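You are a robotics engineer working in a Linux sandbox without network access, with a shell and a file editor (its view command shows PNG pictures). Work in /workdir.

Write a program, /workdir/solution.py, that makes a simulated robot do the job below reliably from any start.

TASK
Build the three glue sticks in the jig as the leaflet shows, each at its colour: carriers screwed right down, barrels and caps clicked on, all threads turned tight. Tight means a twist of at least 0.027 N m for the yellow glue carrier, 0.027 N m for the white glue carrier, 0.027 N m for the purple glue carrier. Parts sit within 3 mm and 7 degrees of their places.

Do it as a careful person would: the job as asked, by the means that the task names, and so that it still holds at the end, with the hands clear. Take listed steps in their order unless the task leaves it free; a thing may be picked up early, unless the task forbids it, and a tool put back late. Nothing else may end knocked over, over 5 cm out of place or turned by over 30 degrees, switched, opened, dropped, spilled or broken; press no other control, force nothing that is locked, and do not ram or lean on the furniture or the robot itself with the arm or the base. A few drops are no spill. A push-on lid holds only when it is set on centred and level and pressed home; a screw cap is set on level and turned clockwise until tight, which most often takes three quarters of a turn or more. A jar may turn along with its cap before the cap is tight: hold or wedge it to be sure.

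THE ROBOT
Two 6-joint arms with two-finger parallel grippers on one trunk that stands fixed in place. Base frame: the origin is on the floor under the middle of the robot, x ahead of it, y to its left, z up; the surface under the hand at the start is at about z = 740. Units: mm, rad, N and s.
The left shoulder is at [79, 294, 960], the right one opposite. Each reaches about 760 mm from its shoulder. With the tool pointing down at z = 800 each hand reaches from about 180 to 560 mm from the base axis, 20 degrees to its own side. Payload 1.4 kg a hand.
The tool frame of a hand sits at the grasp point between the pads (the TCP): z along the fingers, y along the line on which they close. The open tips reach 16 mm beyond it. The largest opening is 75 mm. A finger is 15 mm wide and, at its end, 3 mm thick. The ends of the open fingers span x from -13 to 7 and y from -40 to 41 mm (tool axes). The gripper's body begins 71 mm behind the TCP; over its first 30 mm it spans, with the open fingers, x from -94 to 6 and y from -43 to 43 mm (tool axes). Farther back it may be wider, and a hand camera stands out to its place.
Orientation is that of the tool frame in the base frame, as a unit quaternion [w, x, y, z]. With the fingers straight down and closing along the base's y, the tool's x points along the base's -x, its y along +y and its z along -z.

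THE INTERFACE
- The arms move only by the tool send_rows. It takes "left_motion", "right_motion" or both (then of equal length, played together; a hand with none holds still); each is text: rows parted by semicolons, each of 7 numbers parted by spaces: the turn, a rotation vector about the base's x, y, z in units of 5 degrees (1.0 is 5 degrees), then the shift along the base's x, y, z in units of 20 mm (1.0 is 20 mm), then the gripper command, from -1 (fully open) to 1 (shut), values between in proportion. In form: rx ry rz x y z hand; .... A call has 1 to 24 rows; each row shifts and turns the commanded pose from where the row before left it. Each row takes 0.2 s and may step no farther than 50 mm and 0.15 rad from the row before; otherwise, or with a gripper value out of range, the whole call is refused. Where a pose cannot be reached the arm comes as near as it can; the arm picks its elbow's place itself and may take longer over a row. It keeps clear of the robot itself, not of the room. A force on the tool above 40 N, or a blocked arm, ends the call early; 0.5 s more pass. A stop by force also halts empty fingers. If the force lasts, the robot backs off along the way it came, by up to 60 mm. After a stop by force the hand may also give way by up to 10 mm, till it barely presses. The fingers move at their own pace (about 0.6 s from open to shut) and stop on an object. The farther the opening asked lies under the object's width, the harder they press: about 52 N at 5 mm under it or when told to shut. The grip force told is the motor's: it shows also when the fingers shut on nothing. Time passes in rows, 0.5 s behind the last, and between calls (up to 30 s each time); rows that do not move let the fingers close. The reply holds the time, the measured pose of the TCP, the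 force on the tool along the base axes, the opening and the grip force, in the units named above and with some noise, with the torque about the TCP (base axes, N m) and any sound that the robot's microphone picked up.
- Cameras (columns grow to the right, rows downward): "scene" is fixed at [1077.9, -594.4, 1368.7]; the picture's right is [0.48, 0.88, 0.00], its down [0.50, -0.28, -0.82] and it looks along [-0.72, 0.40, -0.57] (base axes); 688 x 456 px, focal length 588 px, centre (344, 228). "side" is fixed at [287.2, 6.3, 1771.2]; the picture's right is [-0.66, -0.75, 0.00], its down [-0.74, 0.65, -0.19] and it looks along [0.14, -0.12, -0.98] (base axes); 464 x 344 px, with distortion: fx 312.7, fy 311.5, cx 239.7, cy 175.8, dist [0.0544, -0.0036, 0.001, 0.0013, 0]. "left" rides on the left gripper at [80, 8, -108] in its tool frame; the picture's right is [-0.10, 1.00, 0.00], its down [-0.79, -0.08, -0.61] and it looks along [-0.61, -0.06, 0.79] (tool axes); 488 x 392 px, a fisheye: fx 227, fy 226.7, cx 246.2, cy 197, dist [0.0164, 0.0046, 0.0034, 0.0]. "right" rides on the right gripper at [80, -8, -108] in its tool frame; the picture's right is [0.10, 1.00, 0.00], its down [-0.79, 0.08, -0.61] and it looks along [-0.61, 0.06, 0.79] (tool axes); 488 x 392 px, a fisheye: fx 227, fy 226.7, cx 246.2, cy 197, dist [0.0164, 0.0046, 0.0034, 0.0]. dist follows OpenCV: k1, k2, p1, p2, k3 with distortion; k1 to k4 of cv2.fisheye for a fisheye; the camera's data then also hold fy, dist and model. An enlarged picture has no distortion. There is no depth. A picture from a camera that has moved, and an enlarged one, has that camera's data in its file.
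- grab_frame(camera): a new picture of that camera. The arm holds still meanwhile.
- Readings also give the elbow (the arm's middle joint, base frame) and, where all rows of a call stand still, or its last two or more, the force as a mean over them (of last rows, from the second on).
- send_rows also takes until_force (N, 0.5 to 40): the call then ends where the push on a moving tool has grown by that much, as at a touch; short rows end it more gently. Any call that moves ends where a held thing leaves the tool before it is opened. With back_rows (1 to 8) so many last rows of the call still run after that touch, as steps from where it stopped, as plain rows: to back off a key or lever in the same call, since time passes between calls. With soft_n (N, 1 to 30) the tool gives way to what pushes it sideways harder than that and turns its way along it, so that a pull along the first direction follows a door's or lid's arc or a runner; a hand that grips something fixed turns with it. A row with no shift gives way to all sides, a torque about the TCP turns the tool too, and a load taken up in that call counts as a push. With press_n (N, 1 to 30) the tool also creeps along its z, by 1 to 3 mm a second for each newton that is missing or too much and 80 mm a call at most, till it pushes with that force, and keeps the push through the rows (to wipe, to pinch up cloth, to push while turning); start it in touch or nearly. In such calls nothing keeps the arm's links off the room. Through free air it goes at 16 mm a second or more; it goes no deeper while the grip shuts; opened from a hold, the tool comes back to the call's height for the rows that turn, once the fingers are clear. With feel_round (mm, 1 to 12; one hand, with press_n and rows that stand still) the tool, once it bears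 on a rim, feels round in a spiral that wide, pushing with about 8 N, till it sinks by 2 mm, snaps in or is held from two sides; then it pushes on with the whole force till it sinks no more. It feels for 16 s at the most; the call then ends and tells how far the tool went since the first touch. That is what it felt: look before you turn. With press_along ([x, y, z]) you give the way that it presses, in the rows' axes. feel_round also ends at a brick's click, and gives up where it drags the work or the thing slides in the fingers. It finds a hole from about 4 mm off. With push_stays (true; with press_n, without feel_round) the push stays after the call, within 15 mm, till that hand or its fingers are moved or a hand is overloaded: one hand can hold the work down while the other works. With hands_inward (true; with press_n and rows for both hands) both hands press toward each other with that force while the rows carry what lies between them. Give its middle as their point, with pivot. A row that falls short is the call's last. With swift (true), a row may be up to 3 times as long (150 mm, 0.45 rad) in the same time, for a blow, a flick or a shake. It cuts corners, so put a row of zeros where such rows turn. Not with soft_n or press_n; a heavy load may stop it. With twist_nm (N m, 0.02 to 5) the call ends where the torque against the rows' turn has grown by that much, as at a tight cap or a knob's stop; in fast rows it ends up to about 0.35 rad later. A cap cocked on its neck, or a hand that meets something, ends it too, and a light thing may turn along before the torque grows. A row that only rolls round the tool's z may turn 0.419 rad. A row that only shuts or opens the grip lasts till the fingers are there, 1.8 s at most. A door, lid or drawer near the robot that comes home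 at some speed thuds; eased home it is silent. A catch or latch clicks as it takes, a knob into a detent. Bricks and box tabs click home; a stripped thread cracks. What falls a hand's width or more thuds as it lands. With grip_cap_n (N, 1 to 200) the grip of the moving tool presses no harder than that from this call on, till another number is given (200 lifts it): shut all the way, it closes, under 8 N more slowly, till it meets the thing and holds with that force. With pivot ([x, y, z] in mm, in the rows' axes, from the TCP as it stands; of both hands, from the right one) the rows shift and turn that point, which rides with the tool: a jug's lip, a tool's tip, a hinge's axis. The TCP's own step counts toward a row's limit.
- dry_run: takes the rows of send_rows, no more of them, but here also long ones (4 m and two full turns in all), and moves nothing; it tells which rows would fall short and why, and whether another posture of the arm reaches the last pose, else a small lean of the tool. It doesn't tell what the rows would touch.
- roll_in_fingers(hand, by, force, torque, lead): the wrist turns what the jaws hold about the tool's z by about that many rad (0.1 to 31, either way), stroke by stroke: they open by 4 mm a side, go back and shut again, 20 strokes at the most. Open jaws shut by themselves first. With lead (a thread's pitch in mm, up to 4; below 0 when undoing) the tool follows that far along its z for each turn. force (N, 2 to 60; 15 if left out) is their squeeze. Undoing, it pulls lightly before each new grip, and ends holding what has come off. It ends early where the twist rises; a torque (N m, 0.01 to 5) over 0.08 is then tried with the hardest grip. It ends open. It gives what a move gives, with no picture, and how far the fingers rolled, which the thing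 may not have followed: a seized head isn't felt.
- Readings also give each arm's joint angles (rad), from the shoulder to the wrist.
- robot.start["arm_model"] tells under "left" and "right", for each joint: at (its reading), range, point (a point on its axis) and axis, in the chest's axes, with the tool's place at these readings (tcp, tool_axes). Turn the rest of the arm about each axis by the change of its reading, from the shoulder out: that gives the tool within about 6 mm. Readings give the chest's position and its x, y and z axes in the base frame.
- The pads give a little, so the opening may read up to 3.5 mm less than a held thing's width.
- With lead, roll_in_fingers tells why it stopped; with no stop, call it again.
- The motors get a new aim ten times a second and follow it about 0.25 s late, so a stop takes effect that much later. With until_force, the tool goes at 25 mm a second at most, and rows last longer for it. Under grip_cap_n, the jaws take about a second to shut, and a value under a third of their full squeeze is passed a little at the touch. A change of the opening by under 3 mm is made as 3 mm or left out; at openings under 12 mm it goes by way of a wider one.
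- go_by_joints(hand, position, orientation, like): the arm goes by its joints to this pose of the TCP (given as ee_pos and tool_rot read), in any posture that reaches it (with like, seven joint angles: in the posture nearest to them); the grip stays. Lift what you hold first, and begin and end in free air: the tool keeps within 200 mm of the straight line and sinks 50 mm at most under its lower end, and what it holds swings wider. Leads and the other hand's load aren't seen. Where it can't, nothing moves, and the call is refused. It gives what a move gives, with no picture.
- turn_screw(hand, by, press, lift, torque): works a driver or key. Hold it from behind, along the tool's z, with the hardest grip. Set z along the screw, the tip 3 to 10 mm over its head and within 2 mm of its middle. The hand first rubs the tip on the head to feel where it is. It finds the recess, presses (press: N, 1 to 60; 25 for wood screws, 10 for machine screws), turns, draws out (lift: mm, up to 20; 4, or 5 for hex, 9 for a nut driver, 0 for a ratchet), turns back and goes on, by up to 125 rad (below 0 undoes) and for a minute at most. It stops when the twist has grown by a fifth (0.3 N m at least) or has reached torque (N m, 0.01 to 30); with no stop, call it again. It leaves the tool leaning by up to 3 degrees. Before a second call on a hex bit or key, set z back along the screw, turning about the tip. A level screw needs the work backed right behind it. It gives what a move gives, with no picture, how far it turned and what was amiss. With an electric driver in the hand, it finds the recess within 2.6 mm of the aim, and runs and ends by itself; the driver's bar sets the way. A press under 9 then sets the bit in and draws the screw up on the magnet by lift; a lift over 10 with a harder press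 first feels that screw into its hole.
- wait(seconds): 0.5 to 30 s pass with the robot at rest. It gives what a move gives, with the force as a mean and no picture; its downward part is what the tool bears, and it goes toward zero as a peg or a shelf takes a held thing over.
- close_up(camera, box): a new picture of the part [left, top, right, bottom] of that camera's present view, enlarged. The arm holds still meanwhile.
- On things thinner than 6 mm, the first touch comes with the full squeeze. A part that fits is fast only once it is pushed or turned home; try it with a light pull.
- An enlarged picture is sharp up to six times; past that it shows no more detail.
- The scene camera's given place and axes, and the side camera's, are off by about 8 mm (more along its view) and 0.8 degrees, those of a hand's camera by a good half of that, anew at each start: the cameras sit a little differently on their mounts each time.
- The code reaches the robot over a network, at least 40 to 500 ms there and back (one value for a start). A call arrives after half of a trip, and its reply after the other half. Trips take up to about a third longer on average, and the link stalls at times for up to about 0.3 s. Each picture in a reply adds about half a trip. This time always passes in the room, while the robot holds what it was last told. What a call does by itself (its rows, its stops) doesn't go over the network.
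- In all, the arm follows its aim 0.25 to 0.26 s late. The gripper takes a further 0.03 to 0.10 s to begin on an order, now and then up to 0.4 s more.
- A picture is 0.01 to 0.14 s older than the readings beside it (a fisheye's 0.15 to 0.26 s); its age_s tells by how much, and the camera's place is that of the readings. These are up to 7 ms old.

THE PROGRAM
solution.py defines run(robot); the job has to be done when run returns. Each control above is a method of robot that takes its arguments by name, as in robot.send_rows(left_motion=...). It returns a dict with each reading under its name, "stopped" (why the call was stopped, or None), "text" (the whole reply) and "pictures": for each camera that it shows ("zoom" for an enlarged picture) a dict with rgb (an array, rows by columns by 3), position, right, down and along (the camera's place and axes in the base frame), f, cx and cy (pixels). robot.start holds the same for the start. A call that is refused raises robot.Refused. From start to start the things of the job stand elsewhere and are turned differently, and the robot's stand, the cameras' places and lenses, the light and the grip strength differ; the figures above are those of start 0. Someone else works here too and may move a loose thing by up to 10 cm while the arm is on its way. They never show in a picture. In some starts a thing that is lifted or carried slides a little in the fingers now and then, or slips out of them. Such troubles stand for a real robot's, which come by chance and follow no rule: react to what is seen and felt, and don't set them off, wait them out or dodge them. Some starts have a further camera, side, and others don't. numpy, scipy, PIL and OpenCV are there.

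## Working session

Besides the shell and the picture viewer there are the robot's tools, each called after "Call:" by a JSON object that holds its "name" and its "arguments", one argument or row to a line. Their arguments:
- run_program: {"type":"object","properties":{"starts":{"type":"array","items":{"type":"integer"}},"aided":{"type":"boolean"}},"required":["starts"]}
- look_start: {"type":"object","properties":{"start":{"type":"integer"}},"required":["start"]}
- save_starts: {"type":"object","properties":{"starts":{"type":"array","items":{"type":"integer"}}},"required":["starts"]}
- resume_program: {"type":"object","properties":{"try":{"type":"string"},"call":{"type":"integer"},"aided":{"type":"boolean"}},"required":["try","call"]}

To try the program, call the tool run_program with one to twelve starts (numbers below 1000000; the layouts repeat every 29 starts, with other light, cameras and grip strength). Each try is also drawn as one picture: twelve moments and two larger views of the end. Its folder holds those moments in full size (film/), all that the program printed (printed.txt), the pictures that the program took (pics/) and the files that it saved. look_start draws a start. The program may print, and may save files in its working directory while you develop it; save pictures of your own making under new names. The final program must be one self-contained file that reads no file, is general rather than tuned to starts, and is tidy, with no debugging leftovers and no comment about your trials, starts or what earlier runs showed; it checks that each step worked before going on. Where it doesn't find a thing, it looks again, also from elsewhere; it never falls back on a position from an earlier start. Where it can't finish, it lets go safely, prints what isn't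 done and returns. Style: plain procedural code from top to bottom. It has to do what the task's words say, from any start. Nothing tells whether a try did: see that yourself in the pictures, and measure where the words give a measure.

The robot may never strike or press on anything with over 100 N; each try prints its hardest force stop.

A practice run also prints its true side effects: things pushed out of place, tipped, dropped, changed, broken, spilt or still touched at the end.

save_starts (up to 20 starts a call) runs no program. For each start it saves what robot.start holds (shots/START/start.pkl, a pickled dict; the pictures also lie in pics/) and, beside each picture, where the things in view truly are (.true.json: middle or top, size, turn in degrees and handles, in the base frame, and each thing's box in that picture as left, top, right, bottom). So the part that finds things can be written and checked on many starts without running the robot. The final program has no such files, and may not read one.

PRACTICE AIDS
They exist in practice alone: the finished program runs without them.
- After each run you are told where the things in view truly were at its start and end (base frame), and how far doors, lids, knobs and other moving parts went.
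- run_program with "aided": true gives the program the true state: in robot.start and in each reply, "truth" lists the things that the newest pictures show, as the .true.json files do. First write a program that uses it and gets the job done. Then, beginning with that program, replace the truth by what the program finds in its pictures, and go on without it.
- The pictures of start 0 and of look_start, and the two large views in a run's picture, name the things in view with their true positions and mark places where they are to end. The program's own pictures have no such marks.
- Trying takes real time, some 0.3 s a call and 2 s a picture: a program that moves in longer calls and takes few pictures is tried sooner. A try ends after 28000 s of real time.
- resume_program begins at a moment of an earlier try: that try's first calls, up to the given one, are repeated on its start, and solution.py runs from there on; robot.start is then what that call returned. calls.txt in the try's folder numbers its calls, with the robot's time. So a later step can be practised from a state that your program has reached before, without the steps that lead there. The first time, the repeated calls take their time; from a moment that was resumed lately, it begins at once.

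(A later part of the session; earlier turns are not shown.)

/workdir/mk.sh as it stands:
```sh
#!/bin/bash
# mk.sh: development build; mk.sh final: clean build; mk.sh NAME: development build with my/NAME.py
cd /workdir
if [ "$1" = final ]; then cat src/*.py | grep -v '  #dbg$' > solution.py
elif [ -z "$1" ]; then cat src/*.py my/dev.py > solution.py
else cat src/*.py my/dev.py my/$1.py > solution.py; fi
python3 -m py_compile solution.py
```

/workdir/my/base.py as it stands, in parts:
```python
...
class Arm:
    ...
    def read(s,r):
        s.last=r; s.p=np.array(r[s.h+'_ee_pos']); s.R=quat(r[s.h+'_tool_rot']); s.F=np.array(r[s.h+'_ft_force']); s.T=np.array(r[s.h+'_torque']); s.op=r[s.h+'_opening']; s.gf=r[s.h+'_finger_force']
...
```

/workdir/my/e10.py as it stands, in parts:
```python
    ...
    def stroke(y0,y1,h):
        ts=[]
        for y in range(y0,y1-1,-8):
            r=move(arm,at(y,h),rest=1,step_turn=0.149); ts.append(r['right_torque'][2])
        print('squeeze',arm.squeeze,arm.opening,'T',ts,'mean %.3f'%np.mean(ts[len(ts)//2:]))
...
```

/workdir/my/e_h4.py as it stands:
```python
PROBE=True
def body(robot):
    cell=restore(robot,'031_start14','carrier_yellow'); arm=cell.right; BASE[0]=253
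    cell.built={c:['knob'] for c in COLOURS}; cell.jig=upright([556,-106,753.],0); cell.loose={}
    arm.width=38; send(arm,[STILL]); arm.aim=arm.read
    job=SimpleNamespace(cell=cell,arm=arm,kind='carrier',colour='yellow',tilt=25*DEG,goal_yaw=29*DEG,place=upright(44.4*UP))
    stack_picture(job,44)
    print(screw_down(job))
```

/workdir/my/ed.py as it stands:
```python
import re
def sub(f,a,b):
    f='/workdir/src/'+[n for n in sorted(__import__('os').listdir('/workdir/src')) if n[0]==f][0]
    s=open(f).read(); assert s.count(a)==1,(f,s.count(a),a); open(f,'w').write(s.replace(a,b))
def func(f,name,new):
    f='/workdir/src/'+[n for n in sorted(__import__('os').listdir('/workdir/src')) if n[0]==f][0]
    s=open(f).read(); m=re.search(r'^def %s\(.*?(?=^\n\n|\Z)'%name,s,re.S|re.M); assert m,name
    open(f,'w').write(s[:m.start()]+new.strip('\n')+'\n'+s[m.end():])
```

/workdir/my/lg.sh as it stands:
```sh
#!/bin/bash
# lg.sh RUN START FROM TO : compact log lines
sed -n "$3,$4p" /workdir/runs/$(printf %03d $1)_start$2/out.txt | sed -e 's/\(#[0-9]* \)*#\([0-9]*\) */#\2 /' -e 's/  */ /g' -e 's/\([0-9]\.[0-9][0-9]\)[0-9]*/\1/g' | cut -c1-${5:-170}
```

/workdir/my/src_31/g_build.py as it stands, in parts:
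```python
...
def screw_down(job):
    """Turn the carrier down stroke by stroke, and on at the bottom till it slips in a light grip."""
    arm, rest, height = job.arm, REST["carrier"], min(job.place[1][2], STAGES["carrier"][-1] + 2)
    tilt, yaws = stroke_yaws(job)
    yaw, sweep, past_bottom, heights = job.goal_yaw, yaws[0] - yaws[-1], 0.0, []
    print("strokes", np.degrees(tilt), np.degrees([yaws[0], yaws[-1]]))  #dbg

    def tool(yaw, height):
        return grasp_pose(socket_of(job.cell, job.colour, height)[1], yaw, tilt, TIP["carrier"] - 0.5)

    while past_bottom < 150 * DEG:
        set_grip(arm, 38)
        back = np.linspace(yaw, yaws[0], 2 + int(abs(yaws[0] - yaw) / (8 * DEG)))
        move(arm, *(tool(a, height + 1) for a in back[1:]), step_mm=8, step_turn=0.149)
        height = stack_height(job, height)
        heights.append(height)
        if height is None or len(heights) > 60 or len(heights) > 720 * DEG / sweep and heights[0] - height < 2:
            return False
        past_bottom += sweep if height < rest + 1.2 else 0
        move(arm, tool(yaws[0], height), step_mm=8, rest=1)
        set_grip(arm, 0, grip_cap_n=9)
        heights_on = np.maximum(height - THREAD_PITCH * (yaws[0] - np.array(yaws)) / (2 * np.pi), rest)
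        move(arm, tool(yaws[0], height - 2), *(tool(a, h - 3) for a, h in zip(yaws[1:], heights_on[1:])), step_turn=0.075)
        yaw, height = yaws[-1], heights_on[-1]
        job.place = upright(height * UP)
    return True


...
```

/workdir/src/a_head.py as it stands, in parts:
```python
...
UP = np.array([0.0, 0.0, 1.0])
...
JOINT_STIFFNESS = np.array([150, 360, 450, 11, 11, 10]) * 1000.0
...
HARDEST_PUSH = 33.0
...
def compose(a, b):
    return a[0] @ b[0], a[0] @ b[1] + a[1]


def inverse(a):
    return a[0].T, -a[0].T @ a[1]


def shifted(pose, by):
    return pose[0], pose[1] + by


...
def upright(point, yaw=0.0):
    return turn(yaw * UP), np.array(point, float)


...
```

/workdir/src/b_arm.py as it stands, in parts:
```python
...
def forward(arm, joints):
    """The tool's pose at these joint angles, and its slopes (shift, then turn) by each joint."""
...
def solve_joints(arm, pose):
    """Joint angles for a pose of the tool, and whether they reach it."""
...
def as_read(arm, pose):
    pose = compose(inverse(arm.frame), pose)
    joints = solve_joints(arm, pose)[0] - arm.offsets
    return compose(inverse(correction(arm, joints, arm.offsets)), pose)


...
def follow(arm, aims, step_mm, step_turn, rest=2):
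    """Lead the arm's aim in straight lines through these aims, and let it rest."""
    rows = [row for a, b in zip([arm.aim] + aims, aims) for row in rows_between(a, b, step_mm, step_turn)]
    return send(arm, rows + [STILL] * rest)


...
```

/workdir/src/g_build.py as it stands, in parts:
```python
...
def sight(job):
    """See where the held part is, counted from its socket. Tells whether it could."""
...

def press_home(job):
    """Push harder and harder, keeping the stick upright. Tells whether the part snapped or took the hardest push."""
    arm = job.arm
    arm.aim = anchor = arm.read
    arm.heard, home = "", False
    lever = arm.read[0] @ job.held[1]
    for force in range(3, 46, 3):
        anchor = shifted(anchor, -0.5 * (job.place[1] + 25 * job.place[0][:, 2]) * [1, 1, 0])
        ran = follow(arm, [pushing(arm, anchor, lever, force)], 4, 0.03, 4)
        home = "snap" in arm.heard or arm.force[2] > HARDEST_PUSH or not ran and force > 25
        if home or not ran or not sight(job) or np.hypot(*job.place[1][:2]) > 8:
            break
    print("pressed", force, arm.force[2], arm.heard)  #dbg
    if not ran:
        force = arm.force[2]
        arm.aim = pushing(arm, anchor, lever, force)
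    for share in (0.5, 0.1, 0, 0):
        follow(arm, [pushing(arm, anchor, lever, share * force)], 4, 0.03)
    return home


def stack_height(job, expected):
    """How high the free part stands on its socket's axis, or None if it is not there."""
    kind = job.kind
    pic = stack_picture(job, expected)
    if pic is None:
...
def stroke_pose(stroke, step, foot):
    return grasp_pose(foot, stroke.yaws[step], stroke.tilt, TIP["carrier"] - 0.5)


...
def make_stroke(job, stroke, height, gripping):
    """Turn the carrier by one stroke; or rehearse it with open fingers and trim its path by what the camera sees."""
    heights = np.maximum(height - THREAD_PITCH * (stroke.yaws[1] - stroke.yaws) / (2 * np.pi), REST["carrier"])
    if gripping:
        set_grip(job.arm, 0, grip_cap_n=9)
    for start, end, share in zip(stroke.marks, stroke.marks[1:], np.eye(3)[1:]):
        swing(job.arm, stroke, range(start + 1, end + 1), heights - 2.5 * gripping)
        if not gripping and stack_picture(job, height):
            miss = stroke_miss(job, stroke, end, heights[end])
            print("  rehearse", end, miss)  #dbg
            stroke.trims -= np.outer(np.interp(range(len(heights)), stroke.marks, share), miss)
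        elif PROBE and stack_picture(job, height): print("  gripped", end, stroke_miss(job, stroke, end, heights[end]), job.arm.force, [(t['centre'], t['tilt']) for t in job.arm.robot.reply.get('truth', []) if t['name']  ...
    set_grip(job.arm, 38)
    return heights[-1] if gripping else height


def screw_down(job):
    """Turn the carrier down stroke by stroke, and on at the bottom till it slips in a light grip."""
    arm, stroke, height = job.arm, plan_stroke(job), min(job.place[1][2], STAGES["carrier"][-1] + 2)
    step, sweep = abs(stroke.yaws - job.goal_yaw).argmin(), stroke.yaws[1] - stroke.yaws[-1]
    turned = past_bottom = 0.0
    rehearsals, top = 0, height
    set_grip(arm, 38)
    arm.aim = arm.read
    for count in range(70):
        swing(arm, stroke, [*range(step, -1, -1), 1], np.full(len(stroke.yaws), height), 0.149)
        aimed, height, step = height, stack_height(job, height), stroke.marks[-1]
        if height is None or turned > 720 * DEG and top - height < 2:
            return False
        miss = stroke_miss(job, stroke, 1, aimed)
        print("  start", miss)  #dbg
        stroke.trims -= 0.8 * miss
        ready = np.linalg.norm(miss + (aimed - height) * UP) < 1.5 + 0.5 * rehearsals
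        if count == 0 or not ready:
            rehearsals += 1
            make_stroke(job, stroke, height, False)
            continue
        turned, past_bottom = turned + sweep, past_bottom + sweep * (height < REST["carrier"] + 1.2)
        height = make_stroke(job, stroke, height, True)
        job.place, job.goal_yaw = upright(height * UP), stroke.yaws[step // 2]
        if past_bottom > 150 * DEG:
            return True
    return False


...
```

```bash
cd /workdir && python3 - <<'E'
import sys; sys.path.insert(0,'my')
from ed import *
func('g','pushing','''
def pushing(arm, pose, lever, force):
    """The aim at which the soft joints push straight down from a pose with this force, lever mm from the tool."""
    joints = solve_joints(arm, pose)[0]
    reached, slopes = forward(arm, joints)
    torques = slopes.T @ np.r_[-force * UP, np.cross(lever, -force * UP)]
    return compose(compose(forward(arm, joints + torques / JOINT_STIFFNESS)[0], inverse(reached)), pose)
''')
func('g','press_home','''
def press_home(job):
    """Push harder and harder, keeping the stick upright. Tells whether the part snapped or took the hardest push."""
    arm = job.arm
    arm.aim = anchor = arm.read
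    arm.heard, home = "", False
    lever = arm.read[0] @ job.held[1]

    def aim_for(force):
        return pushing(arm, (anchor[0], np.r_[anchor[1][:2], arm.read[1][2]]), lever, force)

    for force in range(3, 46, 3):
        anchor = shifted(anchor, -0.5 * (job.place[1] + 25 * job.place[0][:, 2]) * [1, 1, 0])
        ran = follow(arm, [aim_for(force)], 4, 0.03, 4)
        home = "snap" in arm.heard or arm.force[2] > HARDEST_PUSH or not ran and force > 25
        if home or not ran or not sight(job) or np.hypot(*job.place[1][:2]) > 8:
            break
    print("pressed", force, arm.force[2], arm.heard)  #dbg
    if not ran:
        force = arm.force[2]
        arm.aim = aim_for(force)
    for share in (0.5, 0.1, 0, 0):
        follow(arm, [aim_for(share * force)], 4, 0.03)
    return home
''')
func('g','swing','''
def swing(arm, stroke, steps, heights, step_turn, force=0.0):
    """Lead the hand through these steps of the stroke, each for a carrier at its height, bearing down on it."""
    poses = [as_read(arm, stroke_pose(stroke, step, stroke.axis + heights[step] * UP)) for step in steps]
    aims = [shifted(pushing(arm, pose, 12 * pose[0][:, 2], force), trim) for pose, trim in zip(poses, stroke.trims[steps])]
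    return follow(arm, aims, 8, step_turn)
''')
sub('g','swing(job.arm, stroke, range(start + 1, end + 1), heights - 2.5 * gripping)','swing(job.arm, stroke, range(start + 1, end + 1), heights, 0.075, BEAR * gripping)')
E
echo 'BEAR=1.5' >> my/dev.py
cat >> my/e_h4.py <<'E'
real_make=make_stroke; CNT=[0]
def make_stroke(job,stroke,height,gripping):
    global BEAR
    BEAR=[0,1.5,3][CNT[0]//2%3]; CNT[0]+=gripping; print('BEAR',BEAR)
    return real_make(job,stroke,height,gripping)
E
./mk.sh e_h4
```

```text
(no output)
```

Call:
{"name": "resume_program", "arguments": {
  "try": "031_start14",
  "call": 253,
  "aided": true
}}

```text
start 14: the program ran to its end; ended at 653 s after 163 calls; force stops 0; side effects: none; picture: runs/036_start14/film.png
truly, at the start (base frame, mm): yellow twist knob middle [541.0, 173.0, 774.0], turned -109.0 degrees; yellow glue core middle [591.0, 76.0, 778.0], turned -109.0 degrees; white twist knob middle [516.0, 103.0, 774.0], turned -109.0 degrees; white glue core middle [641.0, 217.0, 778.0], turned -109.0 degrees; purple twist knob middle [566.0, 244.0, 774.0], turned -109.0 degrees; purple glue core middle [616.0, 147.0, 778.0], turned -109.0 degrees; yellow glue carrier middle [440.0, 129.0, 750.0], turned -109.0 degrees; yellow stick barrel middle [578.0, -401.0, 786.0], turned -80.0 degrees; yellow sample cap middle [479.0, -496.0, 758.0], turned -80.0 degrees; white glue carrier middle [465.0, 200.0, 750.0], turned -109.0 degrees; white stick barrel middle [564.0, -328.0, 786.0], turned -80.0 degrees; white sample cap middle [451.0, -348.0, 758.0], turned -80.0 degrees; purple glue carrier middle [490.0, 271.0, 750.0], turned -109.0 degrees; purple stick barrel middle [592.0, -475.0, 786.0], turned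 -80.0 degrees; purple sample cap middle [465.0, -422.0, 758.0], turned -80.0 degrees; kitting tray middle [541.0, 173.0, 745.0], turned -109.0 degrees
truly, at the end (base frame, mm): yellow twist knob middle [570.0, -20.0, 783.0], turned -154.0 degrees; yellow glue core middle [592.0, 76.0, 778.0], turned -109.0 degrees; white twist knob middle [570.0, -100.0, 783.0], turned -150.0 degrees; white glue core middle [642.0, 218.0, 778.0], turned -109.0 degrees; purple twist knob middle [570.0, -180.0, 783.0], turned -150.0 degrees; purple glue core middle [617.0, 147.0, 778.0], turned -109.0 degrees; yellow glue carrier middle [570.0, -20.0, 778.0], turned 46.0 degrees; yellow stick barrel middle [578.0, -401.0, 786.0], turned -80.0 degrees; yellow sample cap middle [479.0, -496.0, 758.0], turned -80.0 degrees; white glue carrier middle [466.0, 200.0, 750.0], turned -109.0 degrees; white stick barrel middle [564.0, -328.0, 786.0], turned -80.0 degrees; white sample cap middle [451.0, -348.0, 758.0], turned -80.0 degrees; purple glue carrier middle [491.0, 270.0, 750.0], turned -109.0 degrees; purple stick barrel middle [592.0, -475.0, 786.0], turned -80.0 degrees; purple sample cap middle [465.0, -422.0, 758.0], turned -80.0 degrees; kitting tray middle [542.0, 173.0, 745.0], turned -109.0 degrees
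```

```bash
cd /workdir && bash my/lg.sh 36 14 1 160 150 | sed -e 's/#[0-9]* //' -e 's/lean.*//' | tr '\n' '|' | sed -e 's/|free carrier/\nfree/g' -e 's/gripped/g/g' -e 's/\.0,/,/g' -e 's/\.0\]/]/g'
```

```text
strokes 40.0 [ 68.91 -19.09]
free [-0.19 -1.38 44.59] | start [ 3.18 -0.58 1.08]|BEAR 0|rehearse 6 [ 0.45 -0.66 1.9 ]|rehearse 11 [2.48 0.39 2.36]
free [-0.32 -1.51 44.66] | start [-0.06 0.24 0.18]|BEAR 0|g 6 [2.1 0.53 2.09] [ 0. -1.5 0.9] [([571, -20, 783], 1)]|g 11 [ 1.48 -0.96 1.65] [-3.8 -2.7 -0.9] [([570, -21, 783], 1)]
free [-0.43 -0.83 43.13] | start [-0.35 0.21 -0.24]|BEAR 0|g 6 [0.51 0.67 0.43] [1.3 1. 1.2] [([570, -20, 783], 1)]|g 11 [0.74 0.18 0.89] [-3.7 -3.6 0.5] [([571, -20, 783], 1)]
free [-0.01 -0.19 41.33] | start [ 1.13 -0.9 -0.81]|BEAR 1.5|g 6 [-0.19 -0.13 -0.04] [-2.7 -2. 0.1] [([570, -20, 783], 0)]|g 11 [-0.93 0.15 0.28] [-4.3 -3.8 1.5] [([569, -20, 783], 1)]
free [-0.45 -1.01 40.12] | start [0.87 1.03 0.24]|BEAR 1.5|g 6 [2.1 0.87 2.25] [-2.4 -1.7 1.2] [([570, -20, 783], 0)]|g 11 [ 1.69 -0.98 2.38] [-1.2 -2.8 2.9] [([570, -20, 783], 1)]
free [-0.27 -0.48 38.41] | start [-0.35 -1.11 -0.65]|BEAR 3|g 6 [-0.68 -0.27 0.38] [1. 1.1 4. ] [([570, -20, 783], 0)]|g 11 [-0.92 0.27 0.5 ] [-3.1 -3.3 2.3] [([570, -20, 783], 0)]
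free [-0.07 -0.33 36.86] | start [ 0.89 -0.2 -0.91]|BEAR 3|g 6 [-0.25 -0.61 1.23] [-1.2 -1. 0.6] [([569, -21, 783], 2)]|g 11 [-0.93 -0.71 1.35] [-2.9 -3.9 3. ] [([568, -20, 783], 3)]
free [-0.25 -1.03 35.55] | start [-0.6 -0.3 1.44]|BEAR 0|g 6 [3.32 1.29 4.2 ] [-3.3 -2.7 2.2] [([572, -19, 783], 3)]|g 11 [ 2.78 -0.84 4.22] [-4.5 -4.1 1.9] [([572, -20, 783], 3)]
free [-0.23 -0.31 33.84] | start [-0.06 0.53 -0.15]|BEAR 0|g 6 [1.58 0.8 1.81] [-4. -2.1 2.3] [([570, -20, 783], 1)]|g 11 [ 1.23 -0.48 1.86] [3.1 2. 2. ] [([570, -20, 783], 0)]
free [-0.42 -1.06 32.43] | start [ 1.65 -0.28 -0.73]|BEAR 1.5|g 6 [ 1.68 -0.62 1.19] [2.3 0.2 1.6] [([570, -21, 783], 2)]|g 11 [-0.34 -1.39 1.66] [-2.8 -4. 0.1] [([568, -21, 783], 3)]
free [-0.4 -1.03 30.89] | start [-0.97 -0.75 -0.6 ]|BEAR 1.5|g 6 [0.8 0.48 2.59] [-2. -2.5 3.1] [([570, -20, 783], 0)]|g 11 [ 0.58 -0.31 2.7 ] [-4.2 -4.4 1.8] [([570, -20, 783], 0)]
free [-0.32 -0.81 29.29] | start [ 1.62 -1.17 0.81]|BEAR 3|rehearse 6 [0.84 3.2 1.64]|rehearse 11 [-0.95 1.48 1.16]
free [-0.3 -0.71 29.32] | start [-0.5 0.9 0.2]|BEAR 3|moving [-0.01 -1. -0.66]|g 6 [1.43 0.54 1.88] [-1.4 -2.2 3.9] [([570, -20, 783], 0)]|g 11 [ 1.43 -0.63 1.82] [-3.5 -2.7 3.9] [([570, -20, 783], 0)]
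free [-0.51 -1.12 27.89] | start [ 0.27 0.04 -0.14]|BEAR 3|g 6 [1.39 0.48 0.9 ] [-2.8 -2. 2. ] [([570, -20, 783], 0)]|g 11 [ 0.99 -0.56 1.09] [-2.6 -3.5 2.4] [([570, -20, 783], 0)]
free [-0.36 -0.61 26.19] | start [0.15 0.32 1.43]|BEAR 0|g 6 [0.87 0.28 1.31] [-1.2 -0.1 4.7] [([570, -20, 783], 0)]|g 11 [ 0.98 -0.26 1.44] [-5.2 -3.5 2.2] [([571, -20, 783], 1)]
free [-0.16 -0.73 24.66] | start [-0.39 -0.28 -1.13]|BEAR 0|g 6 [0.52 0.34 0.26] [3.8 2. 2. ] [([570, -20, 783], 0)]|g 11 [ 0.58 -0.06 0.34] [-5.1 -4.4 1. ] [([570, -20, 783], 0)]
free [-0.54 -1.23 23.27] | start [-0.48 -0.02 -0.36]|BEAR 1.5|g 6 [ 0.18 -0.02 -0.47] [-1.6 -0.8 2.1] [([570, -20, 783], 0)]|g 11 [ 0.32 -0.23 -0.51] [-2.8 -2.9 1.8] [([570, -20, 783], 0)]
free [-0.49 -0.77 21.61] | start [ 0.03 -0. 0.72]|BEAR 1.5|g 6 [0.57 0.09 1.3 ] [2.3 2.3 1.8] [([570, -20, 783], 0)]|g 11 [ 0.18 -0.08 1.21] [2.4 1. 4.1] [([570, -20, 783], 0)]
free [-0.4 -1.17 20.24] | start [-0.14 0. 0.02]|BEAR 3|g 6 [0.46 0.09 0.31] [-0.5 -2. 1.8] [([570, -20, 783], 0)]|g 11 [ 0.28 -0.08 -0.27] [-2.9 -4. 2.3] [([570, -20, 783], 0)]
free [-0.3 -1. 20.19] | start [0.43 0.06 0.95]|BEAR 3|g 6 [0.84 0.21 0.47] [ 0.5 -0.3 2.5] [([570, -20, 783], 0)]|g 11 [ 2.36 -0.85 0.16] [-2.8 -3.3 3.3] [([570, -20, 783], 0)]|True|END real 227 cpu 13 sim 653 calls 163|
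```

```bash
cd /workdir && python3 - <<'E'
import sys; sys.path.insert(0,'my')
from ed import *
sub('g','BEAR * gripping','2.0 * gripping')
sub('g','job.place, job.goal_yaw = upright(height * UP), stroke.yaws[step // 2]','job.place = upright(height * UP)')
E
sed -i '/^BEAR/d' my/dev.py; ./mk.sh; cat my/dist.py; python3 my/dist.py 31; bash my/lg.sh 31 37 112 124
```

```text
import re,glob,sys,numpy as np
sys.path.insert(0,'/workdir/my')
np.set_printoptions(precision=1,suppress=True)
vec=lambda s:np.array(s.split(),float)
for d in sorted(sum((glob.glob('/workdir/runs/%03d_start*'%int(r)) for r in sys.argv[1:]),[])):
    seen={}; out=[]; held=None; side=None
    for i,l in enumerate(open(d+'/out.txt')):
        if l.startswith('== plan'): kind,col,side=l.split()[2:5]; held=None
        if 'seen ' in l:
            for k,c,w,p in eval(l[l.index('['):]):
                if (k,c) in seen and np.hypot(*(np.array(p)-seen[k,c])[:2])>16: out.append('L%d MOVED %s %s %s->%s'%(i+1,k,c,seen[k,c][:2],p[:2]))
                seen[k,c]=np.array(p)
        if l.startswith('set down'): seen[kind,col]=vec(re.search(r'\[(.*?)\]',l)[1])
        m=re.search(r'(held|lifted) \[(.*?)\]',l)
        if m:
            h=vec(m[2])
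            if held is not None and np.linalg.norm(h-held)>(3.5 if m[1]=='lifted' else 1.2): out.append('L%d slid %s %s %s'%(i+1,kind,m[1],h-held))
            held=h
    print(d.split('/')[-1],out)
031_start12 ['L348 slid core lifted [ 3.4 -0.2 15.8]']
031_start14 ['L157 MOVED carrier white [456. -62.]->[831.0, 421.0]']
031_start30 []
031_start37 ['L119 MOVED carrier white [409. 168.]->[444.0, 228.0]', 'L134 slid carrier held [-0.6  0.1  1.2]', 'L331 slid barrel held [-0.7  0.   1.3]']
031_start40 []
031_start41 ['L238 slid barrel held [-0.5  0.4  4.1]']
031_start43 ['L251 slid barrel held [-2.7  0.1  0.8]', 'L252 slid barrel held [ 2.7 -0.2 -1. ]', 'L255 slid barrel held [-15.3   0.3   0.3]', 'L258 slid barrel held [10.6  0.3 -2.5]', 'L305 MOVED cap purple [ 451. -433.]->[521.0, -507.0]']
031_start50 []
#131 free carrier [-0.28 -0.02 19.99] lean [ 0.23 -0.26] m 0.84 0.85
INSTALLED carrier yellow True 19.99
CHECKPOINT carrier_white call 340
== plan carrier white right [25. 52.92 21.87] [564.95 -97.28 774.53] t 655.1
#132 seen right [('carrier', 'white', 49, [409.0, 168.0, 744.0])]
#133 gauge carrier [414.22 164.87 755.29] ax [-0.09 -0.14] yaw -0.0 0.16
!! not gripped
#142 seen right [('carrier', 'purple', 47, [399.0, 242.0, 744.0]), ('carrier', 'white', 49, [444.0, 228.0, 744.0]), ('core', 'purple', 77, [570.0, 191.0, 744.0]), ('core'
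== plan carrier white left [ 20. -10.62 -41.1 ] [464.69 -53.08 743.94] t 669.6
#143 seen left [('carrier', 'purple', 46, [397.0, 241.0, 744.0]), ('carrier', 'white', 49, [442.0, 227.0, 744.0])]
#144 gauge carrier [440.85 225.08 742.4 ] ax [ 0.03 -0.12] yaw -0.0 0.80
#145 gauge carrier [441.87 225.36 741.39] ax [ 0.08 -0.14] yaw -0.0 0.70
gripped carrier white held [ 2.76 0. 20. ] ax [-20.04 -0.02] yaw 10.4 y 0.37 opening 23.5
```

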